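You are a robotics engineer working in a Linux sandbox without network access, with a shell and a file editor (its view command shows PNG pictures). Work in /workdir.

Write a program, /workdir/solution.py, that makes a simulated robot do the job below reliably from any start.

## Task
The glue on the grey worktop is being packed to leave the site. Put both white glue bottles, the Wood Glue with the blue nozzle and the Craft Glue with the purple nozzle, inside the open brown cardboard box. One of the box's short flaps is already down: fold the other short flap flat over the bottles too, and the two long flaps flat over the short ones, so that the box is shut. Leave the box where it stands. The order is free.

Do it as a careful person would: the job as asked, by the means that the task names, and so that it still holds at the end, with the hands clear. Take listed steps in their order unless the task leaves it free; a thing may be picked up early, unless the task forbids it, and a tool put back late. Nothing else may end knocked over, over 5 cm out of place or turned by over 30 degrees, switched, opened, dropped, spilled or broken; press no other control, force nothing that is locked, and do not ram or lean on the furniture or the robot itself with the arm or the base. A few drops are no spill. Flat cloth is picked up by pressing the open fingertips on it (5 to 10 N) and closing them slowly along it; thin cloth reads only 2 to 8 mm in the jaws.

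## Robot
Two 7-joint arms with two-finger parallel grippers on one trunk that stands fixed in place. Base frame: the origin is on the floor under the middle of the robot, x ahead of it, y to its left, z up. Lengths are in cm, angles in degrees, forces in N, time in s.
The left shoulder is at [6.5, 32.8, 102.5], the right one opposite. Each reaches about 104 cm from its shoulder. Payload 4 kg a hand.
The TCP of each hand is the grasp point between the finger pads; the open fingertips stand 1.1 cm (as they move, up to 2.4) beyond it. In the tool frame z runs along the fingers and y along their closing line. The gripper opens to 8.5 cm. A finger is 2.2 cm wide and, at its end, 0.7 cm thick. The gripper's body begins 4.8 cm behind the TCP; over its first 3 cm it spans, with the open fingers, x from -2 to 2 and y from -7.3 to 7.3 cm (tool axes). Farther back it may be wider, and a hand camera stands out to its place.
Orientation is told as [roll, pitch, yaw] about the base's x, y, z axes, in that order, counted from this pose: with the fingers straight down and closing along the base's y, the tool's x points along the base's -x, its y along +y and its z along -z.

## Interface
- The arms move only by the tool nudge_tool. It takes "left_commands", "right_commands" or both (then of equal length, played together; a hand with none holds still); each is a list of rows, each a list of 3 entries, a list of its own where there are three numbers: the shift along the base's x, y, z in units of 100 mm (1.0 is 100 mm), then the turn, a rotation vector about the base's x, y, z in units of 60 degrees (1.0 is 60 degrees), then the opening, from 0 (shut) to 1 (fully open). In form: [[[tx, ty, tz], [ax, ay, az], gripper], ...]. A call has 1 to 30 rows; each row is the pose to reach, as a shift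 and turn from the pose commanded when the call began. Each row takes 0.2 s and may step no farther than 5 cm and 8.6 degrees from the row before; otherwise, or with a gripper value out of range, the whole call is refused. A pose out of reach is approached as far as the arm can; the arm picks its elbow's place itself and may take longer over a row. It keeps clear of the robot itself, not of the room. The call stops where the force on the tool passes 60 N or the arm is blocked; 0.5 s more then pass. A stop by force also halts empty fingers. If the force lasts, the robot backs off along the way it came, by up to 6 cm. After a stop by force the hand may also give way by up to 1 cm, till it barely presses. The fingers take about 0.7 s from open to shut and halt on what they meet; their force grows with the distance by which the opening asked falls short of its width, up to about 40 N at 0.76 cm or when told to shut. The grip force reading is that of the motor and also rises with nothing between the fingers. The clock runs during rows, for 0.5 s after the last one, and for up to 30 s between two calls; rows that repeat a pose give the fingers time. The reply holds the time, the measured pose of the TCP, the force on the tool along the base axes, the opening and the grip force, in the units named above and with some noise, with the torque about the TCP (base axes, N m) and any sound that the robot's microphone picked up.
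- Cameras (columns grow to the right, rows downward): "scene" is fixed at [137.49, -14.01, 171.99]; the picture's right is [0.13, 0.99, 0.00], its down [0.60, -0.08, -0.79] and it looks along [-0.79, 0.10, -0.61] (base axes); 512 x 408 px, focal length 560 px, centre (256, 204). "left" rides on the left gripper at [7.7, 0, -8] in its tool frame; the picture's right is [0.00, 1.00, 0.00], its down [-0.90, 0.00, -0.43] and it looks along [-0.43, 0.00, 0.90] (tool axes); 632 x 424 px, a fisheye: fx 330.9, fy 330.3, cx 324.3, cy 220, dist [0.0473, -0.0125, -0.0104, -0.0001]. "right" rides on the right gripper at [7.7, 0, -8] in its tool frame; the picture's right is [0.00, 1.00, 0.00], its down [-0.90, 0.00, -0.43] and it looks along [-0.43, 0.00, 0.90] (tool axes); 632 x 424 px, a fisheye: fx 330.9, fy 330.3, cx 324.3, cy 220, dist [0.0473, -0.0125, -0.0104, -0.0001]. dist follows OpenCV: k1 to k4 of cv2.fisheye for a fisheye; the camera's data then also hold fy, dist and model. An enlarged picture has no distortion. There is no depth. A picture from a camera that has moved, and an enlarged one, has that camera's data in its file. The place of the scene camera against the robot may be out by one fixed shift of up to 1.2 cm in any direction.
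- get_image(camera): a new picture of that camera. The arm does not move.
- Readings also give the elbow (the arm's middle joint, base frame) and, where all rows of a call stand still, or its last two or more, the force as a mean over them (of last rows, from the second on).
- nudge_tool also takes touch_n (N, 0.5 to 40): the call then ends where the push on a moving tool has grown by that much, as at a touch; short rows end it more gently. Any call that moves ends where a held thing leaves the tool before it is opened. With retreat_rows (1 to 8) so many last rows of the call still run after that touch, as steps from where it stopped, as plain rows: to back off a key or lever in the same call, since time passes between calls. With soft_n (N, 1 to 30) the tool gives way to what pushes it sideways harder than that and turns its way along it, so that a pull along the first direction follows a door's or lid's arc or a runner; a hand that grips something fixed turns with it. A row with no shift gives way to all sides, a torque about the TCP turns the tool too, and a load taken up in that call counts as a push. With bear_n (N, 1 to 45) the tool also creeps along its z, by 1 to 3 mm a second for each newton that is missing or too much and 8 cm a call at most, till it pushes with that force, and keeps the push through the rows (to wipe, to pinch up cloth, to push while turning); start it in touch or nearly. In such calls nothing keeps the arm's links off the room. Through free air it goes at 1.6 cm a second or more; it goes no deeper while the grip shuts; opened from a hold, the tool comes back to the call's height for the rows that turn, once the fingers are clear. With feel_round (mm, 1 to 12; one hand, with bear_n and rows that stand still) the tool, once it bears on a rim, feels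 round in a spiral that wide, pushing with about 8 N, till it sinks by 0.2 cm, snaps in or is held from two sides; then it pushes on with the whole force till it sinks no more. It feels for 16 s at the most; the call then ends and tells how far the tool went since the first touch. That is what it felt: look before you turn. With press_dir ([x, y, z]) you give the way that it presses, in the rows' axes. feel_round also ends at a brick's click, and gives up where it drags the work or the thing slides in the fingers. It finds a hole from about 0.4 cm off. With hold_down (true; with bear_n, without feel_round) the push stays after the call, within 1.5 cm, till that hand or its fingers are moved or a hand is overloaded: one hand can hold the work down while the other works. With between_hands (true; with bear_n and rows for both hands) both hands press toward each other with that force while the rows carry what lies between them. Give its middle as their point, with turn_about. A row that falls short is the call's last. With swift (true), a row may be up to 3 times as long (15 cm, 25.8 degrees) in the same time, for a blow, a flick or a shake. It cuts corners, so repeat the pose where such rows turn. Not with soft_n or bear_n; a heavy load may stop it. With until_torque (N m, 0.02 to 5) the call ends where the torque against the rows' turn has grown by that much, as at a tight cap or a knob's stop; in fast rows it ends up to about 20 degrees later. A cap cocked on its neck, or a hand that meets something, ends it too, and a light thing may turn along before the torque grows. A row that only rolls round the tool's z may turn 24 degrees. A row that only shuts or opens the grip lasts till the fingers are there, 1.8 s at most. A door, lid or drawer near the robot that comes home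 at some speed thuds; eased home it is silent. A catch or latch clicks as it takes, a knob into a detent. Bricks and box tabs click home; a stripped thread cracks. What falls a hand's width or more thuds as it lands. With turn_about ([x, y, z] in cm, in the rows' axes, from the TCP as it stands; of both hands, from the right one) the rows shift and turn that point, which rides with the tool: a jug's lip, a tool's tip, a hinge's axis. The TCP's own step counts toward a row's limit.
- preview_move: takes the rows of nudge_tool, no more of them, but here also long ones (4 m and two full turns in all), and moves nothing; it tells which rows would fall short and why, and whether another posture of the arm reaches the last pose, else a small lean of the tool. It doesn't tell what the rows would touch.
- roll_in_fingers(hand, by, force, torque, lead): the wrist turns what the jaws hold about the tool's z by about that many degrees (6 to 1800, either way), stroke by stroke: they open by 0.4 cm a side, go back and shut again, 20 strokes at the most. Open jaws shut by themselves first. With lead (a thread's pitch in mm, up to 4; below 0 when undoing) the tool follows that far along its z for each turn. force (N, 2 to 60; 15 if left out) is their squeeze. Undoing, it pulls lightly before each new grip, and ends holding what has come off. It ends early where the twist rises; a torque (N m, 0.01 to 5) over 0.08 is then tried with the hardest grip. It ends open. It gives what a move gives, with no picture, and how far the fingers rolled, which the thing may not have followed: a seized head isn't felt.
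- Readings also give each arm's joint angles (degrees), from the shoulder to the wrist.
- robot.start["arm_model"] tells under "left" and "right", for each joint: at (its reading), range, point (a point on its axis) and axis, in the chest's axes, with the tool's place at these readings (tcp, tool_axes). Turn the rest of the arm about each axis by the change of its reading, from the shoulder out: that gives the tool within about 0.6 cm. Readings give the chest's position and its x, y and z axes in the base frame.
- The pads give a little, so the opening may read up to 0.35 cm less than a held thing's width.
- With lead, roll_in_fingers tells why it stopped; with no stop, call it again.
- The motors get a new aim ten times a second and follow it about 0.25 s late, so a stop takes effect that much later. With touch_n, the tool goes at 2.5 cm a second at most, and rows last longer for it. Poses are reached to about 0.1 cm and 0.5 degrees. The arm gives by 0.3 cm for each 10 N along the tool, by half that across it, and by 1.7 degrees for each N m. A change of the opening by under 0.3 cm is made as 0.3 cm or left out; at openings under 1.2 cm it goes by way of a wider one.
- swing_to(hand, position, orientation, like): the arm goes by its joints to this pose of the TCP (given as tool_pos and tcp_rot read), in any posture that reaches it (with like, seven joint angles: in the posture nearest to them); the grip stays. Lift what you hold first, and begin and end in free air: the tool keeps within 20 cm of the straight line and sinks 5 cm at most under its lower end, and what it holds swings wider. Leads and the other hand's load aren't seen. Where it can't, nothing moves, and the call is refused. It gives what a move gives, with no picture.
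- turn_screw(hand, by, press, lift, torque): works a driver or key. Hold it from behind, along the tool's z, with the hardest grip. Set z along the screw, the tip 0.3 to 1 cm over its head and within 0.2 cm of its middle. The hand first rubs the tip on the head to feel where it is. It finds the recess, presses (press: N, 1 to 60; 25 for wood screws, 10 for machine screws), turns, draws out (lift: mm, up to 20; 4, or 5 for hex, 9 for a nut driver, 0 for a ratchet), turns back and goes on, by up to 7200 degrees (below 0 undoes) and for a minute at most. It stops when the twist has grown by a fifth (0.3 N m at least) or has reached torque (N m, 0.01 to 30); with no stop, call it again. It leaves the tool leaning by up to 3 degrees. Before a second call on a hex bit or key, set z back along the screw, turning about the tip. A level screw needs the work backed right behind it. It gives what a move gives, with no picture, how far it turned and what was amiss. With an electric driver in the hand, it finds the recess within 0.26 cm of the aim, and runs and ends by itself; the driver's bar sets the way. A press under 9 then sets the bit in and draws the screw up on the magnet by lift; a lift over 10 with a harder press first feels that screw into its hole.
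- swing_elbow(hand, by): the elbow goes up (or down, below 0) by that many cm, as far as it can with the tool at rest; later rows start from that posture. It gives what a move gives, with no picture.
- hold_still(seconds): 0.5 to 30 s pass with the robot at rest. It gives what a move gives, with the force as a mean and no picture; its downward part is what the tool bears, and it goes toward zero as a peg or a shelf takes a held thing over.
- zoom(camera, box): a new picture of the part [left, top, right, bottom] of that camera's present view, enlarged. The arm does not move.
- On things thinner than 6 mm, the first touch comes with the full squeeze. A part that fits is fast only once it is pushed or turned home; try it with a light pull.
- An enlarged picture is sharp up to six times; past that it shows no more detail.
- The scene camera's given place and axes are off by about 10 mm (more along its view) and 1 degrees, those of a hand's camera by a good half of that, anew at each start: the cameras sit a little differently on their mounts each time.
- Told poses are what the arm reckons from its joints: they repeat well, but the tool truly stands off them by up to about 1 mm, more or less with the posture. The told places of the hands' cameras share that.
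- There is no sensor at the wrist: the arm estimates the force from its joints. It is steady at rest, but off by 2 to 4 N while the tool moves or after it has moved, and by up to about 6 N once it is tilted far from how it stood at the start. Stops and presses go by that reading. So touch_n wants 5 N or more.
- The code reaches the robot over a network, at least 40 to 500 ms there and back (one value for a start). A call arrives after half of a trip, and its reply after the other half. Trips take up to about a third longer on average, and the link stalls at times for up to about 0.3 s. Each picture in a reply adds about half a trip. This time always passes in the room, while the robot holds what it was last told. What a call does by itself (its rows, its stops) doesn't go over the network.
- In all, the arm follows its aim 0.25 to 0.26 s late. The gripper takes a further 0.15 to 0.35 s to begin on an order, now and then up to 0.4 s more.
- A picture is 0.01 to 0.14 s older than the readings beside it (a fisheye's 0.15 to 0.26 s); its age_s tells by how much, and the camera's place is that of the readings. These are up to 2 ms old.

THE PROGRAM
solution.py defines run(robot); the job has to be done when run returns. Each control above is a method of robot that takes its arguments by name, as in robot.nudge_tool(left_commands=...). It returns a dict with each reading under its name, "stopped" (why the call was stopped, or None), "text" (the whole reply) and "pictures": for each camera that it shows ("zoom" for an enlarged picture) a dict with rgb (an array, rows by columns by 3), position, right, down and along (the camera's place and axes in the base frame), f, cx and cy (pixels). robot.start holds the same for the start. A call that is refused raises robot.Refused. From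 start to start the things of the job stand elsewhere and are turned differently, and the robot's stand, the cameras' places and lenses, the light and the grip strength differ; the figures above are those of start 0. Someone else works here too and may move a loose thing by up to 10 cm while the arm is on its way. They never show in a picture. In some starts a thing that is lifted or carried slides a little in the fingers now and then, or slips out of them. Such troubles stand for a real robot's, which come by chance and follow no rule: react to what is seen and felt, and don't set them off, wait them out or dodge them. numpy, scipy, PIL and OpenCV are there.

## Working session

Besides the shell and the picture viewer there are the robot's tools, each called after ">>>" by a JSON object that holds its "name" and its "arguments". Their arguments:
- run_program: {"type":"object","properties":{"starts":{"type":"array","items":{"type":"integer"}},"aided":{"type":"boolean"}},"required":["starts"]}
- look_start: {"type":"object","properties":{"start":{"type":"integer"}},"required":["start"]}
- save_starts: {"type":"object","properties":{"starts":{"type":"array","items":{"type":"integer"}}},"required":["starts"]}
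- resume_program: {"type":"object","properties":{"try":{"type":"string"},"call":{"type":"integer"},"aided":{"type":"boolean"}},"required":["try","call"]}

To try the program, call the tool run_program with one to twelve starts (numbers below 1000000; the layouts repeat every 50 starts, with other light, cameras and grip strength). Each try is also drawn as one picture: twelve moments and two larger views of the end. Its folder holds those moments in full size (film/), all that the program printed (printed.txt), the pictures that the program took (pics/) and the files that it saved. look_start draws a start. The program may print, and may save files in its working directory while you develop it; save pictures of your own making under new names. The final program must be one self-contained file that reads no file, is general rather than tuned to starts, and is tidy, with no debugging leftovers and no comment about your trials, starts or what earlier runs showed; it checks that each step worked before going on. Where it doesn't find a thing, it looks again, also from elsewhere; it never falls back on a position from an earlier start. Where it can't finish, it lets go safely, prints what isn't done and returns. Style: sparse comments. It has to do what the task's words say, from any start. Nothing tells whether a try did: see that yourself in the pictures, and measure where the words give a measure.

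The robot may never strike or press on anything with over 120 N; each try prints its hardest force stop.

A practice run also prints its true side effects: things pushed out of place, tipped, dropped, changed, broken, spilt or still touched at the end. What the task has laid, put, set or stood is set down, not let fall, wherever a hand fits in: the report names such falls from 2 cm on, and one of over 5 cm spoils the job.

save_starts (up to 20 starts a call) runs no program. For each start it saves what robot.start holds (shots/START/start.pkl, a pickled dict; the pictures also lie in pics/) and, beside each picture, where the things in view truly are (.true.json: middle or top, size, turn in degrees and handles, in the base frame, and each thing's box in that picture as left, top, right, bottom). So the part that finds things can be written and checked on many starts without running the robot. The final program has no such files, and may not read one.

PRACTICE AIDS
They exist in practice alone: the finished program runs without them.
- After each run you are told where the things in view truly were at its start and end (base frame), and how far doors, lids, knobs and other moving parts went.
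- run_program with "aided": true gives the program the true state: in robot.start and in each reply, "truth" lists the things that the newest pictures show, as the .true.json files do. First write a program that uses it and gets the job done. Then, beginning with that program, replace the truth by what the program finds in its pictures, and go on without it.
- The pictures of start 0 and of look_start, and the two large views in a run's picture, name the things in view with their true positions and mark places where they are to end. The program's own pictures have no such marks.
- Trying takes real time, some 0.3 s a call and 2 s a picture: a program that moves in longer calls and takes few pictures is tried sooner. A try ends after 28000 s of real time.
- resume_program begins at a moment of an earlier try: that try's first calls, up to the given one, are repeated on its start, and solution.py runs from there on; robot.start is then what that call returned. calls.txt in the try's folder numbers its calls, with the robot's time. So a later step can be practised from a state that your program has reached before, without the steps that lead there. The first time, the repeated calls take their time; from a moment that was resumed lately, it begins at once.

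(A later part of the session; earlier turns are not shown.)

```bash
cd /workdir/dev; ls -la; wc -l p*.py common.py; cat p1_model.py
```

```text
total 164
drwxr-xr-x 2 agent agent  4096 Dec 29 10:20 .
drwxr-xr-x 7 agent agent  4096 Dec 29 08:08 ..
-rw-r--r-- 1 agent agent  4300 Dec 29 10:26 common.py
-rw-r--r-- 1 agent agent  1590 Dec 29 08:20 kin0.py
-rw-r--r-- 1 agent agent  2364 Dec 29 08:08 lib0.py
-rw-r--r-- 1 agent agent   646 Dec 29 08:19 mont.py
-rw-r--r-- 1 agent agent 15396 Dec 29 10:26 p1_model.py
-rw-r--r-- 1 agent agent 24307 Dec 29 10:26 p2_plan.py
-rw-r--r-- 1 agent agent 13032 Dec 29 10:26 p3_caps.py
-rw-r--r-- 1 agent agent  2912 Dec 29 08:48 p3_truth.py
-rw-r--r-- 1 agent agent 11820 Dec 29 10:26 p3_view.py
-rw-r--r-- 1 agent agent 17583 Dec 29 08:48 p4_job.py
-rw-r--r-- 1 agent agent   153 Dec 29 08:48 run_truth.py
-rw-r--r-- 1 agent agent  1314 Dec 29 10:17 t_bot.py
-rw-r--r-- 1 agent agent   404 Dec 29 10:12 t_cal.py
-rw-r--r-- 1 agent agent  2483 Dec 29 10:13 t_dims.py
-rw-r--r-- 1 agent agent  1129 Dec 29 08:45 t_flap.py
-rw-r--r-- 1 agent agent  1178 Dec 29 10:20 t_held.py
-rw-r--r-- 1 agent agent  1810 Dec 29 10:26 t_map.py
-rw-r--r-- 1 agent agent   869 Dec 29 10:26 t_plan.py
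-rw-r--r-- 1 agent agent  1713 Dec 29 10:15 t_prof.py
-rw-r--r-- 1 agent agent   564 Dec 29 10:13 t_rough.py
-rw-r--r-- 1 agent agent  1606 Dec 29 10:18 t_stat.py
  354 p1_model.py
  465 p2_plan.py
  234 p3_caps.py
   50 p3_truth.py
  222 p3_view.py
  375 p4_job.py
   68 common.py
 1768 total
"""Packs the two glue bottles into the cardboard box and folds its flaps shut.

Lengths are in cm and angles in degrees. A tool pose is [x, y, z, heading, tilt, roll]:
tilt 0 points the fingers down, roll 0 keeps the hand camera on top.
"""
import cv2
import numpy as np
from scipy import ndimage
from scipy.spatial.transform import Rotation

HANDS = ("left", "right")
UP = np.array([0.0, 0.0, 1.0])
FINGERS_DOWN = np.diag([-1.0, 1.0, -1.0])
FULL_OPENING = 8.5
WRIST_BACK = 30.95
STRETCH = 71.1  # farthest that a wrist gets from its shoulder

WORKTOP = 90.0
CARD = 0.34
BOX_HALF = np.array([18.84, 13.83])
BOX_HEIGHT = 22.7
BOX_FLOOR = 0.6
# direction from the box's middle, hinge distance, hinge height, half width, length
FLAPS = np.array([[0, 18.7, 22.7, 13.13, 13.7], [90, 13.7, 23.13, 18.53, 13.6],
                  [-90, 13.7, 23.13, 18.53, 13.6], [180, 18.7, 22.7, 13.13, 13.7]])
FLAP_NAMES = ("short flap", "first long flap", "second long flap", "folded short flap")
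FLAT, FULLY_OPEN = -90.0, 60.0

CAP_HEIGHT = 14.0
CAP_RADIUS = 1.45
BOTTLE_HALF = np.array([3.3, 2.1])


class Trouble(Exception):
    """A step could not be done."""


# ---------------------------------------------------------------- geometry

def unit(v):
    return v / np.maximum(np.linalg.norm(v, axis=-1, keepdims=True), 1e-9)


def dot(a, b):
    return (a * b).sum(-1)


def wrap(angle):
    return (angle + 180.0) % 360.0 - 180.0


def ramp(value, zero, one):
    return np.clip((value - zero) / (one - zero), 0, 1)


def level(heading):
    a = np.radians(heading)
    return np.stack([np.cos(a), np.sin(a), np.zeros_like(a)], -1)


def heading_of(v):
    return np.degrees(np.arctan2(v[..., 1], v[..., 0]))


def angle_between(a, b):
    return np.degrees(np.arccos(np.clip(dot(unit(a), unit(b)), -1, 1)))


def axes_of(pose):
    """The tool's axes, as columns."""
    a, t, r = (np.radians(pose[..., i]) for i in (3, 4, 5))
    ca, sa, ct, st = np.cos(a), np.sin(a), np.cos(t), np.sin(t)
    cr, sr = np.cos(r)[..., None], np.sin(r)[..., None]
    top = np.stack([ct * ca, ct * sa, st], -1)
    side = np.stack([sa, -ca, np.zeros_like(a)], -1)
    along = np.stack([st * ca, st * sa, -ct], -1)
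    return np.stack([cr * top + sr * side, cr * side - sr * top, along], -1)


def pose_of(position, axes, near=None):
    """The pose with these axes; of the ways to write it, the one closest to `near`."""
    pose = np.r_[position, heading_of(axes[:, 2]), angle_between(axes[:, 2], -UP), 0.0]
    if near is not None and pose[4] < 3:
        pose[3:5] = near[3], pose[4] * np.cos(np.radians(pose[3] - near[3]))
    plain = axes_of(pose)
    pose[5] = np.degrees(np.arctan2(axes[:, 0] @ plain[:, 1], axes[:, 0] @ plain[:, 0]))
    if near is None:
        return pose
    ways = np.array([pose, np.r_[position, pose[3] + 180, -pose[4], pose[5] + 180]])
    ways[:, 3:] = near[3:] + wrap(ways[:, 3:] - near[3:])
    return ways[np.argmin(np.abs(ways - near).sum(1))]


def shifted(pose, by):
    return pose + np.concatenate([by, np.zeros_like(by)], -1)


def backed(pose, by):
    return shifted(pose, -by * axes_of(pose)[..., 2])


def between(keys, counts):
    """Poses along straight legs between key poses, the first key left out."""
    legs = []
    for k, n in enumerate(counts):
        f = (np.arange(1, n + 1) / n)[:, None]
        legs.append(keys[..., k, None, :] * (1 - f) + keys[..., k + 1, None, :] * f)
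    return np.concatenate(legs, -2)


def leg_lengths(keys, cm, degrees):
    axes = Rotation.from_matrix(axes_of(keys))
    step = np.diff(keys, axis=0)
    turn = np.maximum(np.degrees((axes[1:] * axes[:-1].inv()).magnitude()),
                      0.6 * np.abs(step[:, 3:]).max(1))
    return np.maximum(np.linalg.norm(step[:, :3], axis=1) / cm, turn / degrees)


def finely(keys, cm=1.5, degrees=3.0):
    return between(keys, np.maximum(np.ceil(leg_lengths(keys, cm, degrees)), 1).astype(int))


# ---------------------------------------------------------------- the robot

def fingertip(width):
    return 2.4 - 1.3 * (width / FULL_OPENING) ** 2.5


def hand_spheres(width):
    """Rows of x, y, z, radius in the tool frame; the first four are the finger pads."""
    k, tip = width / FULL_OPENING, fingertip(width)
    joint = np.array([1.8 + 4.3 * k, tip - 4.9])
    knuckle = np.array([4.8 + 0.9 * k ** 0.5, -6.3 - 2.2 * k])
    paired = [(0, width / 2 + 0.25, tip - 1.0, 1.1), (0, width / 2 + 0.25, tip - 2.6, 1.15),
              (0, *joint, 1.4), (0, *(joint + knuckle) / 2, 1.35), (0, *knuckle, 1.35),
              (0, 1.0 + 0.25 * width, -4.6, 1.9), (0, 2.0, -7.2, 2.3),
              (5.9, 2.8, -15.2, 2.1), (-3.8, 1.2, -9.2, 1.9)]
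    rows = [(x, s * y, z, r) for x, y, z, r in paired for s in (1, -1)]
    rows += [(8.0, 0, -9.8, 1.9), (5.3, 0, -11.3, 1.3), (-3.8, 0, -11.0, 1.9), (0, 0, -11.6, 4.0)]
    rows += [(0, 0, z, 3.9) for z in (-14.8, -18, -21.3, -24.6)]
    return np.array(rows + [(0, 0, -28, 4.5), (0, 0, -WRIST_BACK, 5.0)])


class Arm:
    def __init__(self, start, hand):
        model = start["arm_model"][hand]
        chest, origin = np.array(start["chest axes"]).T, np.array(start["chest position"])
        self.hand = hand
        self.side = 1 if hand == "left" else -1
        self.points = np.array(model["point"]) @ chest.T + origin
        self.joint_axes = unit(np.array(model["axis"]) @ chest.T)
        self.zero = np.radians(model["at"])
        self.range = np.radians(model["range"])
        self.tcp = chest @ model["tcp"] + origin
        self.tool = self.told_axes(start)
        self.shoulder = np.r_[self.points[0, :2], self.points[1, 2]]
        self.cross = np.array([np.cross(np.eye(3), a) for a in self.joint_axes])
        self.q = self.zero.copy()
        self.pose = pose_of(self.tcp, self.tool)
        self.width = FULL_OPENING

    def told_axes(self, reply):
        told = Rotation.from_euler("xyz", reply[self.hand + "_tcp_rot"], degrees=True)
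        return told.as_matrix() @ FINGERS_DOWN

    def forward(self, q):
        """TCP, tool axes, joint points and joint axes for rows of joint angles."""
        n = len(q)
        sin, versin = np.sin(q - self.zero), 1 - np.cos(q - self.zero)
        turns = (np.eye(3) + sin[..., None, None] * self.cross
                 + versin[..., None, None] * (self.cross @ self.cross))
        points, axes = np.empty((n, 7, 3)), np.empty((n, 7, 3))
        points[:, 0], axes[:, 0], turn = self.points[0], self.joint_axes[0], turns[:, 0]
        for i in range(1, 7):
            flat = turn.reshape(-1, 3)
            points[:, i] = points[:, i - 1] + (flat @ (self.points[i] - self.points[i - 1])).reshape(n, 3)
            axes[:, i] = (flat @ self.joint_axes[i]).reshape(n, 3)
            turn = turn @ turns[:, i]
        return points[:, 6] + turn @ (self.tcp - self.points[6]), turn @ self.tool, points, axes

    def step(self, q, position, axes):
        """The least joint motion toward a pose, which is how the arm itself moves."""
        tcp, now, points, joint_axes = self.forward(q)
        spin = axes @ now.transpose(0, 2, 1)
        spin = spin[:, [2, 0, 1], [1, 2, 0]] - spin[:, [1, 2, 0], [2, 0, 1]]
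        error = np.concatenate([position - tcp, 15 * spin], 1)
        jac = np.concatenate([np.cross(joint_axes, tcp[:, None] - points), 30 * joint_axes], 2)
        move = (jac @ np.linalg.solve(jac.transpose(0, 2, 1) @ jac + 2 * np.eye(6), error[..., None]))[..., 0]
        return q + move / np.maximum(1, np.abs(move).max(1, keepdims=True) / 0.5), points[:, 3], error

    def follow(self, q, poses):
        """Joint angles and elbow places along each of a batch of paths."""
        axes = axes_of(poses)
        q = np.broadcast_to(q, (len(poses), 7))
        joints, elbows = [], []
        for t in range(poses.shape[1]):
            q, elbow, _ = self.step(q, poses[:, t, :3], axes[:, t])
            joints.append(q)
            elbows.append(elbow)
        return np.stack(joints, 1), np.stack(elbows[1:] + [self.forward(q)[2][:, 3]], 1)

    def roomy_posture(self, pose):
        """The elbow-up posture for a pose that leaves the joints most room."""
        q = np.random.default_rng(0).uniform(*self.range.T, (200, 7)) * 0.6
        for _ in range(40):
            q, elbow, error = self.step(q, pose[:3], axes_of(pose)[None])
            q = np.clip(q, *self.range.T)
        outward = self.side * np.cross(level(pose[3]), elbow - self.shoulder)[:, 2]
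        cost = ((q ** 2 * [1, 0, 1, 0, 1, 0, 0.3]).sum(1) + ((outward - 3) / 15) ** 2
                - 0.1 * elbow[:, 2] + 10 * np.linalg.norm(error, axis=1))
        return q[np.argmin(cost)]

    def spheres(self):
        """The arm as it hides things from a camera."""
        points = self.forward(self.q[None])[2][0]
        hand = hand_spheres(self.width)
        hand[:, :3] = self.pose[:3] + hand[:, :3] @ axes_of(self.pose).T
        links = between(np.array([self.shoulder, points[3], points[5]]), [10, 10])
        return np.vstack([hand + [0, 0, 0, 0.3], np.c_[links, np.full(len(links), 6.5)]])

    def capsules(self):
        tcp, axes, points, _ = (v[0] for v in self.forward(self.q[None]))
        return [(self.shoulder, points[3], 7.0), (points[3], points[5], 7.0),
                (points[5], tcp - 5 * axes[:, 2], 10.0)]


# ---------------------------------------------------------------- the things

class Box:
    def __init__(self, x, y, yaw, angles=(30.0, 45.0, 45.0, FLAT)):
        self.origin = np.array([x, y, WORKTOP])
        self.yaw = yaw
        self.angles = np.array(angles, float)
        self.axes = np.column_stack([level(yaw), level(yaw + 90), UP])
        self._slabs = None

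    def values(self):
        return np.r_[self.origin[:2], self.yaw, self.angles]

    def with_angle(self, flap, angle):
        other = Box(*self.values()[:3], self.angles)
        other.angles[flap] = angle
        return other

    def local(self, points):
        return (points - self.origin) @ self.axes

    def place(self, u, v, height):
        return self.origin + np.stack(np.broadcast_arrays(u, v, height), -1) @ self.axes.T

    def opening(self):
        return self.place((FLAPS[3, 4] - FLAPS[3, 1] + BOX_HALF[0]) / 2, 0.0, BOX_HEIGHT)

    def holds(self, points):
        local = self.local(points)
        return (np.abs(local[..., :2]) < BOX_HALF).all(-1) & (local[..., 2] < BOX_HEIGHT - 2)

    def flap_frame(self, flap, angle):
        """Middle of the hinge, and the directions along it, up the flap and out of its outer face."""
        direction, distance, height = FLAPS[flap, :3]
        out, a = level(self.yaw + direction), np.radians(angle)[..., None]
        return (self.origin + distance * out + height * UP, np.cross(UP, out),
                out * np.sin(a) + UP * np.cos(a), out * np.cos(a) - UP * np.sin(a))

    def slabs(self):
        """Middles, axes and half sizes of the four flaps and of the body."""
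        if self._slabs is None:
            hinges, along, up, out = np.stack([self.flap_frame(f, self.angles[f]) for f in range(4)], 1)
            self._slabs = (np.vstack([hinges + up * FLAPS[:, 4:] / 2, self.origin + BOX_HEIGHT / 2 * UP]),
                           np.concatenate([np.stack([along, up, out], -1), self.axes[None]]),
                           np.vstack([np.c_[FLAPS[:, 3], FLAPS[:, 4] / 2, [CARD / 2] * 4], [*BOX_HALF, BOX_HEIGHT / 2]]))
        return self._slabs

    def first_hit(self, eye, rays):
        """How far each ray goes before it meets a flap, a wall or the bottom."""
        middles, frames, halves = self.slabs()
        start = np.einsum("ki,kij->kj", eye - middles, frames)
        way = np.einsum("...i,kij->...kj", rays, frames)
        way = np.where(np.abs(way) < 1e-9, 1e-9, way)
        entry, leave = (-np.sign(way) * halves - start) / way, (np.sign(way) * halves - start) / way
        first, last = entry.max(-1), leave.min(-1)
        meets = (first < last) & (last > 0)
        through_top = (first[..., 4] < 0) | (first[..., 4] == entry[..., 4, 2])
        first[..., 4] = np.where(through_top, last[..., 4], first[..., 4])
        return np.where(meets, first, 1e4).min(-1)

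    def flap_distance(self, flap, x, y, z, angle):
        direction, distance, height, half, length = FLAPS[flap].tolist()
        c, s = level(self.yaw + direction)[:2].tolist()
        x, y = x - float(self.origin[0]), y - float(self.origin[1])
        out, z = c * x + s * y - distance, z - (WORKTOP + height)
        a = np.radians(angle).astype(x.dtype)
        radial, normal = out * np.sin(a) + z * np.cos(a), out * np.cos(a) - z * np.sin(a)
        radial = np.maximum(np.abs(radial - length / 2) - length / 2, 0)
        beside = np.maximum(np.abs(c * y - s * x) - half, 0)
        return np.sqrt(radial * radial + normal * normal + beside * beside) - CARD / 2

    def distance(self, x, y, z, skip=None):
        c, s = self.axes[:2, 0].tolist()
        dx, dy = x - float(self.origin[0]), y - float(self.origin[1])
        u = np.abs(c * dx + s * dy) - float(FLAPS[0, 1])
        v = np.abs(c * dy - s * dx) - float(FLAPS[1, 1])
        inside = np.minimum(np.maximum(u, v), 0)
        u, v, above = np.maximum(u, 0), np.maximum(v, 0), np.maximum(z - (WORKTOP + BOX_HEIGHT + 0.3), 0)
        nearest = np.sqrt(u * u + v * v + inside * inside + above * above) - CARD / 2
        for flap in range(4):
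            if flap != skip:
                nearest = np.minimum(nearest, self.flap_distance(flap, x, y, z, self.angles[flap]))
        return nearest


class Bottle:
    """A bottle by the middle of its cap and the direction in which its nozzle points."""

    def __init__(self, cap, axis=UP):
        self.cap, self.axis = np.array(cap, float), unit(np.array(axis, float))

    def at(self, height):
        return self.cap + (height - CAP_HEIGHT) * self.axis

    def standing(self):
        return self.axis[2] > 0.85

    def capsules(self):
        return [(self.at(2.5), self.at(9.0), 3.3), (self.at(12.0), self.at(16.2), 1.6)]

    def spheres(self):
        a = unit(np.cross(self.axis, UP if abs(self.axis[2]) < 0.7 else level(0.0)))
        b = np.cross(self.axis, a)
        rim = [np.r_[self.at(1.2) + 1.9 * d, 1.6] for d in (a, b, -a, -b)]
        return np.array(rim + [np.r_[self.at(h), r] for h, r in ((3.3, 3.3), (6.3, 3.3), (9.2, 3.2), (16.2, 1.3))])


class World:
    """What a moving arm has to keep clear of."""

    def __init__(self, box, capsules=(), worktop=None):
        self.box, self.capsules, self.worktop = box, list(capsules), worktop

    def plus(self, capsules):
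        return World(self.box, self.capsules + list(capsules), self.worktop)

    def distance(self, points, skip=None):
        """For points laid out as [..., xyz, n]; the worktop itself is left out."""
        x, y, z = (np.ascontiguousarray(points[..., i, :], np.float32) for i in range(3))
        nearest = self.box.distance(x, y, z, skip)
        for a, b, radius in self.capsules:
            low, high = (np.minimum(a, b) - radius - 9).tolist(), (np.maximum(a, b) + radius + 9).tolist()
            near = np.nonzero((x > low[0]) & (x < high[0]) & (y > low[1]) & (y < high[1]) & (z < high[2]))
            p = np.stack([x[near], y[near], z[near]], -1) - a
            p -= np.clip(p @ (b - a) / ((b - a) @ (b - a)), 0, 1)[:, None] * (b - a)
            nearest[near] = np.minimum(nearest[near], np.sqrt(np.einsum("ij,ij->i", p, p)) - radius)
        return nearest
```

```bash
cd /workdir/dev; cat p2_plan.py
```

```text
# ---------------------------------------------------------------- planning

class Score:
    """Residuals of a batch of candidates; a fault of 1 or more rules one out."""

    def __init__(self, n):
        self.parts, self.fault = [], np.zeros(n)

    def cost(self, residual):
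        self.parts.append(residual.reshape(len(self.fault), -1).astype(np.float32))

    def limit(self, excess, room, weight=1.0):
        x = np.maximum(excess / room, 0).reshape(len(self.fault), -1)
        self.cost(weight * (x + 5 * np.maximum(x - 0.7, 0)))
        self.fault = np.maximum(self.fault, x.max(1))

    def residuals(self):
        return np.concatenate(self.parts, 1)

    def total(self):
        return sum(np.einsum("ij,ij->i", p, p) for p in self.parts)


def optimise(judge, seeds, scale, keep=8, rounds=18):
    """Levenberg-Marquardt from the best seeds; gives values, cost and fault of the best result."""
    size = seeds.shape[1]
    cost = np.concatenate([judge(seeds[i:i + 300]).total() for i in range(0, len(seeds), 300)])
    order = np.argsort(cost)[:keep]
    best, cost, damping = seeds[order], cost[order], np.full(len(order), 3.0)
    probes = np.vstack([np.zeros(size), 0.02 * np.diag(scale)])
    factors = np.array([0.1, 0.5, 3.0, 30.0])
    for turn in range(rounds):
        n, rows, before = len(best), np.arange(len(best)), cost
        r = judge((best[:, None] + probes).reshape(-1, size)).residuals().reshape(n, size + 1, -1)
        jac = (r[:, 1:] - r[:, :1]) / 0.02
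        normal = (jac @ jac.transpose(0, 2, 1)).astype(float)
        slope = (jac @ r[:, 0, :, None]).astype(float)
        tries = damping[:, None] * factors
        steps = np.linalg.solve(normal[:, None] + tries[..., None, None] * np.eye(size), -slope[:, None])[..., 0]
        steps /= np.maximum(1, np.abs(steps).max(-1, keepdims=True) / 1.5)
        trials = best[:, None] + steps * scale
        costs = judge(trials.reshape(-1, size)).total().reshape(n, -1)
        pick = costs.argmin(1)
        better = costs[rows, pick] < cost
        best = np.where(better[:, None], trials[rows, pick], best)
        cost = np.minimum(costs[rows, pick], cost)
        damping = np.clip(np.where(better, tries[rows, pick], damping * 30), 0.05, 1e5)
        if turn > 3 and (before - cost).max() < 0.01 * cost.min():
            break
        if turn % 4 == 3 and n > 2:
            order = np.argsort(cost)[:max(2, n * 2 // 3)]
            best, cost, damping = best[order], cost[order], damping[order]
    fault = judge(best).fault
    k = np.argmin(cost + 1e3 * (fault >= 1))
    return best[k], cost[k], fault[k]


def carried(poses, spheres):
    """Base-frame middles of tool-frame spheres, as [candidate, step, xyz, sphere]."""
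    axes, middles = axes_of(poses).astype(np.float32), spheres[..., :3].astype(np.float32)
    turned = axes.reshape(len(poses), -1, 3) @ np.swapaxes(middles, -1, -2)
    return turned.reshape(*poses.shape[:2], 3, -1) + poses[..., :3, None].astype(np.float32)


def keep_clear(score, world, points, radii, margin=(3.0, 0.8), skip=None, floor=True):
    """margin: the gap that is wanted and the gap that is needed."""
    radii, (wanted, needed) = np.float32(radii), (np.float32(m) for m in margin)
    score.limit(wanted - (world.distance(points, skip) - radii), wanted - needed, 0.5)
    if floor:
        score.limit(0.8 - (points[..., 2, :] - radii - WORKTOP).min(-1), 0.8)
    if world.worktop is not None:
        score.limit(2.0 - (world.worktop.distance(points) - radii), 3.5, 0.8)


LINK_STOPS = np.array([0.0, 0.25, 0.45, 0.62, 0.8])


def link_spheres(arm, elbows, wrists):
    fore = elbows[..., None] + (wrists - elbows)[..., None] * LINK_STOPS
    upper = elbows[..., None] + (arm.shoulder - elbows)[..., None] * LINK_STOPS[1:3]
    return np.concatenate([fore, upper], -1), np.array([6.5, 5.0, 4.8, 4.8, 4.8, 5.5, 5.5])


def judge_arm(score, arm, q, poses, world):
    """Reach, joint ranges and links along the paths; gives the joint angles."""
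    wrists = poses[..., :3] - WRIST_BACK * axes_of(poses)[..., 2]
    stretch = np.linalg.norm(wrists - arm.shoulder, axis=-1)
    score.limit(stretch - (STRETCH - 2.2), 2.2)
    score.limit(36.0 - stretch, 8.0)
    joints, elbows = arm.follow(q, poses)
    beyond = np.maximum(joints - arm.range[:, 1], arm.range[:, 0] - joints)
    score.limit(np.degrees(beyond[..., [0, 1, 2, 4, 6]]) + 25, 21.0, 0.7)
    score.limit(np.degrees(beyond[..., 5]) + 12, 10.0, 0.7)
    score.cost(0.03 * np.maximum(20 - np.degrees(np.abs(joints[..., 5])), 0))
    score.cost(1.2 * np.diff(joints, axis=1))
    keep_clear(score, world, *link_spheres(arm, elbows, wrists), margin=(5.0, 1.5))
    return joints


def lead_in(arm, poses, steps=8):
    """Joint angles after a straight move to each of the poses."""
    keys = np.stack([np.broadcast_to(arm.pose, poses.shape), poses], 1)
    return arm.follow(arm.q, between(keys, [steps]))[0][:, -1]


def easing(world, pose, spheres, steps, margin):
    """Margins that begin at the gaps a hand already has."""
    gap = world.distance(carried(pose[None, None], spheres))[0] - spheres[:, 3]
    short = np.maximum(margin[1] + 0.6 - gap, 0) * np.linspace(1, 0, steps)[:, None]
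    return margin[0] - short, margin[1] - short


def plan_transit(arm, world, goal, rng, held=None):
    """Key poses from the arm's present pose to the goal, or None."""
    spheres = hand_spheres(arm.width)
    if held is not None:
        spheres = np.vstack([spheres, held])

    def keys_of(vias):
        ends = np.broadcast_to([arm.pose, goal], (len(vias), 2, 6))
        return np.concatenate([ends[:, :1], vias.reshape(len(vias), -1, 6), ends[:, 1:]], 1)

    def judge_poses(poses, stride):
        score = Score(len(poses))
        margin = easing(world, arm.pose, spheres, poses.shape[1], (3.5, 0.8))
        points = carried(poses, spheres)
        keep_clear(score, world, points, spheres[:, 3], margin)
        score.cost(0.05 * np.maximum(WORKTOP + 24 - (points[..., 2, :] - spheres[:, 3]).min(-1), 0))
        score.cost(0.08 * np.diff(poses, axis=1) * [1, 1, 1, 0.3, 0.3, 0.3])
        judge_arm(score, arm, arm.q, poses[:, stride - 1::stride], world)
        return score

    def judge(vias):
        return judge_poses(between(keys_of(vias), [12, 18, 12]), 3)

    straight = np.array([arm.pose, goal])
    ends_fault = judge_poses(np.array([[arm.pose, arm.pose]]), 1).fault[0]
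    if judge_poses(finely(straight, 1.0)[None], 1).fault[0] < max(0.35, ends_fault + 0.02):
        return straight
    for n in (200, 600, 1200):
        seeds = np.empty((n, 2, 6))
        for k, end in enumerate(straight):
            f = rng.uniform(0, 0.4, (n, 1)) ** 1.5
            size = rng.uniform(0, 1, (n, 1))
            seeds[:, k] = backed(end * (1 - f) + straight[1 - k] * f, size * rng.uniform(0, 22, (n, 1)))
            seeds[:, k] += size * rng.normal([0, 0, 10, 0, 8, 0], [6, 6, 7, 15, 12, 10], (n, 6))
        vias, _, _ = optimise(judge, seeds.reshape(n, -1), np.tile([4, 4, 4, 12, 12, 15], 2), n // 40, 14)
        keys = keys_of(vias[None])[0]
        if judge_poses(finely(keys)[None], 1).fault[0] < 1:
            return keys
    return None


def plan_unfolding(arm, world, goal, rng):
    """Postures that lead from the arm's first posture to one with room to work."""
    last = arm.roomy_posture(goal)
    spheres = hand_spheres(FULL_OPENING)

    def judge(vias):
        ends = np.broadcast_to([arm.q, last], (len(vias), 2, 7))
        q = between(np.concatenate([ends[:, :1], vias.reshape(-1, 2, 7), ends[:, 1:]], 1), [8, 8, 8])
        tcp, axes, points, _ = (v.reshape(*q.shape[:2], *v.shape[1:]) for v in arm.forward(q.reshape(-1, 7)))
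        hand = axes @ spheres[:, :3].T + tcp[..., None]
        score = Score(len(q))
        keep_clear(score, world, hand, spheres[:, 3], (8.0, 1.0))
        keep_clear(score, world, *link_spheres(arm, points[:, :, 3], points[:, :, 5]), margin=(8.0, 2.0))
        score.limit(np.degrees(np.maximum(q - arm.range[:, 1], arm.range[:, 0] - q)) + 5, 6.0)
        score.cost(0.3 * np.maximum(arm.pose[2] + 2 - tcp[..., 2], 0))
        score.cost(0.1 * np.diff(tcp, axis=1))
        score.cost(3 * np.diff(q, axis=1, prepend=ends[:, :1]))
        return score

    line = np.r_[arm.q * 2 + last, arm.q + last * 2] / 3
    seeds = line + rng.normal(0, 0.3, (150, 14)) * np.linspace(0, 1, 150)[:, None]
    vias, _, fault = optimise(judge, seeds, np.full(14, 0.2), 4, 12)
    return np.vstack([vias.reshape(2, 7), last]), fault


def plan_view(arm, world, target, rng, distance, pitch=35.0, aside=0.0, roll=0.0):
    """A pose whose camera sees the target: that far off, `pitch` from straight down."""
    bearing = heading_of(target - arm.shoulder)
    spheres = hand_spheres(arm.width)
    wish = np.array([distance, bearing + aside, pitch, roll])

    def pose_for(v):
        sight = level(v[:, 1]) * np.sin(np.radians(v[:, 2:3])) - UP * np.cos(np.radians(v[:, 2:3]))
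        pose = np.column_stack([target - v[:, :1] * sight, v[:, 1], v[:, 2] + 20, v[:, 3]])
        return shifted(pose, axes_of(pose) @ [-7.7, 0, 8.0]), pose[:, :3]

    def judge(v):
        poses, eyes = pose_for(v)
        score = Score(len(v))
        score.cost((v - wish) / [8, 25, 14, 20])
        keep_clear(score, world, carried(poses[:, None], spheres), spheres[:, 3], (7.0, 2.5))
        judge_arm(score, arm, lead_in(arm, poses), np.stack([poses, poses], 1), world)
        if not world.box.holds(target - 3 * UP) or target[2] < WORKTOP + BOX_HEIGHT - 3:
            ray = target[:, None] + unit(eyes - target)[..., None] * np.arange(2.0, 36.0, 1.5)
            score.cost(np.maximum(3.5 - World(world.box).distance(ray), 0) * 0.4)
        return score

    seeds = wish + rng.normal(0, 1, (200, 4)) * [8, 30, 15, 5] * np.linspace(0, 1, 200)[:, None]
    v, cost, fault = optimise(judge, seeds, np.array([4.0, 10, 8, 10]), 4, 8)
    return (pose_for(v[None])[0][0], cost) if fault < 1 else (None, np.inf)


class Carry:
    """Taking a bottle with one arm and setting it down, in the box or at a spot on the worktop.

    A standing bottle is taken by its cap and a fallen one by its body. The values are the grasp's
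    heading and tilt, the spot in the box's frame, the tool's turn on the way there and three poses
    in between.
    """
    SCALE = np.array([10, 6, 2.5, 2.5, 10, 4, 4] + [3, 3, 3, 10, 8] * 3, float)
    LEGS = [2, 8, 14, 10, 10, 2]
    HOVER, STANDOFF = 2.5, 11.0

    def __init__(self, arm, world, bottle, favoured=None, into_box=True, flip=False):
        self.arm, self.world, self.bottle = arm, world, bottle
        self.favoured, self.into_box, self.flip = favoured, into_box, flip
        self.by_cap = bottle.standing()
        self.holding = None
        self.values, self.cost, self.fault = None, np.inf, np.inf
        self.hold_width = 2 * (CAP_RADIUS if self.by_cap else BOTTLE_HALF[0])
        self.open_width = 6.5 if self.by_cap else FULL_OPENING

    def grasps(self, v):
        if self.holding is not None:
            return np.tile(self.holding, (len(v), 1))
        axis = self.bottle.axis
        pose = np.column_stack([np.zeros((len(v), 3)), v[:, :2], np.zeros(len(v))])
        plain, sign = axes_of(pose), -1 if self.flip else 1
        roll = np.degrees(np.arctan2(sign * plain[..., 1] @ axis, sign * plain[..., 0] @ axis))
        usual = 0 if self.by_cap else wrap(heading_of(self.bottle.cap - self.arm.shoulder) - heading_of(sign * axis))
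        pose[:, 5] = usual + wrap(roll - usual)
        along = plain[..., 2]
        if self.by_cap:
            return shifted(pose, self.bottle.cap - 0.65 * (along @ axis)[:, None] * axis - 0.9 * along)
        slope = np.abs(axes_of(pose)[:, 2, 1:2])
        return shifted(pose, self.bottle.at(6.0) + (0.3 + 2.0 * slope) * UP - 0.2 * along)

    def keys(self, v):
        """Key poses from the grasp to the set-down, and the bottle's turn between the two."""
        grasp = self.grasps(v)
        down = grasp.copy()
        down[:, 3:] += v[:, 4:7]
        turn = axes_of(down) @ axes_of(grasp).transpose(0, 2, 1)
        height = (7.0 if self.by_cap else BOTTLE_HALF[1]) + BOX_FLOOR * self.into_box
        middle = dot(turn, (self.bottle.at(7.0) - grasp[:, :3])[:, None])
        down[:, :3] = self.world.box.place(v[:, 2], v[:, 3], height) - middle
        vias = np.concatenate([v[:, 7:].reshape(-1, 3, 5), np.zeros((len(v), 3, 1))], 2)
        vias += np.stack([grasp, down, down], 1)
        ends = [grasp, shifted(grasp, self.HOVER * UP), shifted(down, self.HOVER * UP), down]
        return np.concatenate([np.stack(ends[:2], 1), vias, np.stack(ends[2:], 1)], 1), turn

    def judge_load(self, score, poses, grasp, down, turn):
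        world, bottle = self.world, self.bottle
        spheres, radii = bottle.spheres()[:, :3], bottle.spheres()[:, 3]
        load = carried(poses, (spheres - grasp[:, None, :3]) @ axes_of(grasp))
        from_start, from_end = (np.linalg.norm(poses[..., :3] - e[:, None, :3], axis=-1) for e in (grasp, down))
        leaving = np.clip(1.5 - from_start / 10, 0, 1)[..., None]
        short = np.maximum(2.2 - (world.distance(spheres.T) - radii), 0) * leaving
        keep_clear(score, World(world.box, world.capsules), load, radii, (3.4 - short, 1.0 - short), floor=False)
        lowest = (load[..., 2, :] - radii).min(-1) - WORKTOP
        score.cost(0.3 * np.maximum(np.minimum(0.5 * np.minimum(from_start, from_end), 3) - 1 - lowest, 0))
        if world.worktop is not None:
            short = np.maximum(2.0 - (world.worktop.distance(spheres.T) - radii), 0) * leaving
            score.limit(3.0 - short - (world.worktop.distance(load) - radii), 3.0, 0.8)
            # over the worktop, away from its edge, in case it slips
            foot = load[..., 4]
            outside = ramp((np.abs(world.box.local(foot)[..., :2]) - BOX_HALF).max(-1), -3, 3)
            score.cost(0.045 * outside * np.maximum(np.clip(4 + lowest, 0, 18) - world.worktop.from_edge(foot), 0))
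        axis = turn @ bottle.axis
        if self.by_cap:
            score.limit(np.abs(axis[:, :2]), 0.04)
            upward = dot(axes_of(poses)[..., 2, :], (bottle.axis @ axes_of(grasp))[:, None])
            score.limit(np.degrees(np.arccos(np.clip(upward, -1, 1))), 40.0, 0.6)
        else:
            score.limit(np.abs(axis[:, 2]), 0.1)
            score.limit(np.abs(turn @ unit(np.cross(bottle.axis, UP)))[:, 2], 0.25)
            if not self.into_box:
                score.cost(np.cross(axis, unit(down[:, :3] - self.arm.shoulder))[:, 2])

    def judge(self, v, fine=False):
        keys, turn = self.keys(v)
        grasp, down = keys[:, 0], keys[:, -1]
        poses = finely(keys[0])[None] if fine else between(keys, self.LEGS)
        score, world = Score(len(v)), self.world
        shut, spread = hand_spheres(self.hold_width), hand_spheres(self.open_width)
        keep_clear(score, world, carried(poses, shut), shut[:, 3], (3.0, 0.6), floor=self.by_cap)
        self.judge_load(score, poses, grasp, down, turn)
        score.limit(np.r_[1.0 if self.holding is None else -30.0, 2.0, 2.0] - v[:, 9::5], 1.0)
        score.cost(0.08 * np.diff(poses, axis=1) * [1, 1, 1, 0.3, 0.3, 0.3])
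        free = [backed(down, d) for d in (0, 3, 6)]
        arm_path = [poses[:, ::1 if fine else 3], keys[:, -2:], free[-1][:, None]]
        q = self.arm.q
        if self.holding is None:
            approach = [backed(grasp, d) for d in np.linspace(self.STANDOFF, 0, 5)]
            free += approach
            arm_path.insert(0, np.stack(approach[::2], 1))
            q = lead_in(self.arm, approach[0])
            slant = angle_between(axes_of(grasp)[..., 2], -self.bottle.axis)
            if self.by_cap:
                score.limit(np.abs(slant - 35), 30.0 if self.into_box else 55.0, 1.2)
            else:
                score.limit(np.abs(axes_of(grasp)[:, 2, 1]), 0.42, 1.5)
                score.limit(np.abs(slant - 90) - 25, 24.0)
        keep_clear(score, world, carried(np.stack(free, 1), spread), spread[:, 3], (2.5, 0.3), floor=self.by_cap)
        judge_arm(score, self.arm, q, np.concatenate(arm_path, 1), world)
        if self.into_box:
            score.limit(np.abs(v[:, 2:4]) - (BOX_HALF - 5), 2.0)
        else:
            score.limit(np.abs(v[:, 2:4] - self.favoured), 1.5)
        if self.favoured is not None:
            score.cost(0.3 * (v[:, 2:4] - self.favoured))
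        return score

    def seeds(self, rng, n):
        box, shoulder = self.world.box, self.arm.shoulder
        v = np.zeros((n, len(self.SCALE)))
        v[:, 0] = heading_of(self.bottle.cap - shoulder) + rng.normal(0, 22 if self.by_cap else 35, n)
        v[:, 1] = rng.uniform(15, 52 if self.into_box else 85, n)
        v[:, 2:4] = rng.uniform([-5, -9], [13, 9], (n, 2)) if self.into_box else self.favoured
        grasp = self.grasps(v)
        spot = box.place(v[:, 2], v[:, 3], 0.0)
        v[:, 4] = heading_of(spot - shoulder) - grasp[:, 3] + rng.normal(0, 15, n)
        axis = self.bottle.axis
        righting = -np.cross(axis, UP) if not self.by_cap and axis[2] > 0 else np.cross(axis, UP)
        angle = np.arccos(np.clip(axis[2], -1, 1)) if self.by_cap else np.arcsin(abs(axis[2]))
        v[:, 5] = np.degrees(angle) * (level(grasp[:, 3] - 90) @ unit(righting))
        way = (spot - grasp[:, :3])[:, :2]
        if not self.into_box:
            v[:, 4] *= rng.uniform(0, 1, n)
            bend = rng.normal(0, 4, (n, 2))
            for k, f in enumerate((0.3, -0.5, -0.2)):
                v[:, 7 + 5 * k:11 + 5 * k] = np.column_stack([f * way + bend, rng.uniform(2, 7, n), f * v[:, 4]])
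            return v
        inward = unit((spot - shoulder)[:, :2])
        lift, lean = rng.uniform(25, 40, n), rng.uniform(0, 20 if self.by_cap else 45, n)
        back = unit((shoulder - grasp[:, :3])[:, :2]) * rng.uniform(0, 22, (n, 1)) + rng.normal(0, 4, (n, 2))
        rise = np.maximum(lift * rng.uniform(0.5, 1, n) - (self.bottle.at(7.0)[2] - WORKTOP - 5), 3)
        v[:, 7:12] = np.column_stack([back, rise, np.zeros(n), lean])
        over = -unit(way) * rng.uniform(0, 22, (n, 1)) - inward * rng.uniform(0, 22, (n, 1))
        v[:, 12:17] = np.column_stack([over, lift, -v[:, 4] * rng.uniform(0, 0.4, n), lean])
        within = (box.opening() - spot)[:, :2] * rng.uniform(0, 1, (n, 1)) - inward * rng.uniform(0, 7, (n, 1))
        v[:, 17:22] = np.column_stack([within, rng.uniform(14, 27, n), np.zeros(n), lean / 2])
        return v

    def solve(self, rng, n=900):
        seeds = self.seeds(rng, n) if n else self.values[None]
        if n and self.values is not None:
            seeds[0] = self.values
        self.values, self.cost, self.fault = optimise(self.judge, seeds, self.SCALE, max(1, n // 75), 22)
        if self.fault < 1:
            self.fault = self.judge(self.values[None], fine=True).fault[0]
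        return self.fault < 1

    def path(self):
        return self.keys(self.values[None])[0][0]

    def bottle_at(self, pose):
        grasp = self.path()[0]
        turn = axes_of(pose) @ axes_of(grasp).T
        return Bottle(pose[:3] + turn @ (self.bottle.cap - grasp[:3]), turn @ self.bottle.axis)

    def delivered(self):
        return self.bottle_at(self.path()[-1])


def rank(plan):
    return plan.cost + 1e3 * (plan.fault >= 1)


def best_of(plans, rng, n=900):
    for plan in plans:
        plan.solve(rng, n)
    return min(plans, key=rank)


class Stroke:
    """Pushing a flap from its present angle to another, with the shut fingers or one open finger.

    The finger bears on the flap's face or, where the arm cannot get behind it, across an edge.
    The values are, for each of four stages: the fingertip's place along the hinge and up the flap,
    and the tool's heading, tilt and roll.
    """
    SCALE = np.tile([1.5, 1.0, 10, 10, 15], 4).astype(float)
    RADIUS, STANDOFF = 1.1, 2.5

    def __init__(self, arm, world, flap, last, finger=0):
        self.arm, self.world, self.flap, self.finger = arm, world, flap, finger
        self.first, self.last = world.box.angles[flap], last
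        self.width = FULL_OPENING if finger else 0.0
        self.tip = np.array([0, finger * (FULL_OPENING / 2 + 0.4), fingertip(self.width) - 1.0])
        self.values, self.cost, self.fault = None, np.inf, np.inf

    def contacts(self, v, steps):
        half, length = FLAPS[self.flap, 3:]
        stages = v.reshape(len(v), 4, 5)
        stages = np.concatenate([stages[:, :1], between(stages, [steps] * 3)], 1)
        angles = np.linspace(self.first, self.last, 3 * steps + 1)
        hinge, along, up, out = self.world.box.flap_frame(self.flap, angles)
        out = out * np.sign(self.first - self.last)
        s, r = stages[..., 0], stages[..., 1]
        poses = np.concatenate([np.zeros_like(stages[..., :3]), stages[..., 2:]], -1)
        axes = axes_of(poses)
        d = axes[..., 2]
        rising = np.maximum(dot(d, out), 0)
        room = np.stack([half - np.abs(s), length - r])
        entering = np.maximum(np.stack([-np.sign(s) * (d @ along), -dot(d, up)]), 0.02)
        edge = np.argmin(room / entering, 0)[None]
        overlap, entering = (np.take_along_axis(a, edge, 0)[0] for a in (room, entering))
        purchase = np.maximum(entering / np.hypot(entering, rising), 0.3)
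        off = np.clip(overlap / entering, 0, 4) * rising + (self.RADIUS + CARD / 2) / purchase
        poses[..., :3] = hinge + s[..., None] * along + r[..., None] * up + off[..., None] * out - axes @ self.tip
        # the finger comes in from beside the edge that it is to cross
        beside = np.where(edge[0, ..., None] == 0, np.sign(s)[..., None] * along, up)
        away = self.STANDOFF * unit(entering[..., None] * out + rising[..., None] * beside)
        before, after = shifted(poses[:, :1], away[:, :1]), shifted(poses[:, -1:], away[:, -1:])
        return (np.concatenate([before, poses, after], 1), np.r_[angles[0], angles, angles[-1]],
                room.min(0), r, purchase)

    def judge(self, v, steps=5):
        poses, angles, overlap, lever, purchase = self.contacts(v, steps)
        score, world = Score(len(v)), self.world
        spheres = hand_spheres(self.width)
        fingers = spheres[:, 2] > -5
        points = carried(poses, spheres)
        margin = np.where(fingers, 1.0, 2.5), np.where(fingers, -0.1, 0.6)
        keep_clear(score, world, points, spheres[:, 3], margin, self.flap)
        rest = (np.arange(len(spheres)) > 3) | (spheres[:, 1] * self.finger < 0)
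        gap = world.box.flap_distance(self.flap, *(points[..., i, rest] for i in range(3)), angles[:, None])
        score.limit(np.where(fingers, 0.2, 2.0)[rest] - (gap - spheres[rest, 3]), np.where(fingers, 0.9, 1.6)[rest], 0.5)
        score.limit(2.2 - overlap, 1.6)
        score.limit(10.0 - lever, 3.5)
        score.limit(1.0 - purchase, 0.55)
        if self.last <= FLAT:
            score.limit(poses[:, -2, 4] - 45, 25.0)
        score.cost(np.diff(v.reshape(-1, 4, 5), axis=1) * [0.15, 0.2, 0.02, 0.02, 0.015])
        score.cost(v[:, 4::5] * 0.004)
        tallest = np.clip(0.0, *sorted([self.first, self.last]))
        swept = World(world.box.with_angle(self.flap, tallest), world.capsules, world.worktop)
        judge_arm(score, self.arm, lead_in(self.arm, poses[:, 0], 10), poses, swept)
        return score

    def solve(self, rng, n=900):
        half, length = FLAPS[self.flap, 3:]
        hinge = self.world.box.flap_frame(self.flap, np.float64(0))[0]
        v = np.empty((n, 4, 5))
        at_edge = rng.random(n) < 0.6
        v[..., 0] = np.where(at_edge, rng.choice([-1, 1], n) * (half - 1.6), rng.uniform(3 - half, half - 3, n))[:, None]
        v[..., 1] = length - 2.0
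        f = np.linspace(0, 1, 4)
        turn = rng.uniform(-75, 75, (n, 1))
        v[..., 2] = heading_of(hinge - self.arm.shoulder) + turn * (1 - f * rng.uniform(0, 0.8, (n, 1)))
        v[..., 3] = rng.uniform(45, 105, (n, 1)) * (1 - f ** 2) + rng.uniform(35, 85, (n, 1)) * f ** 2
        v[..., 4] = rng.normal(80 * self.finger, 35, (n, 1))
        self.values, self.cost, self.fault = optimise(self.judge, v.reshape(n, -1), self.SCALE, n // 75, 22)
        if self.fault < 1:
            self.fault = self.judge(self.values[None], 12).fault[0]
        return self.fault < 1

    def path(self):
        return self.contacts(self.values[None], 12)[0][0]
```

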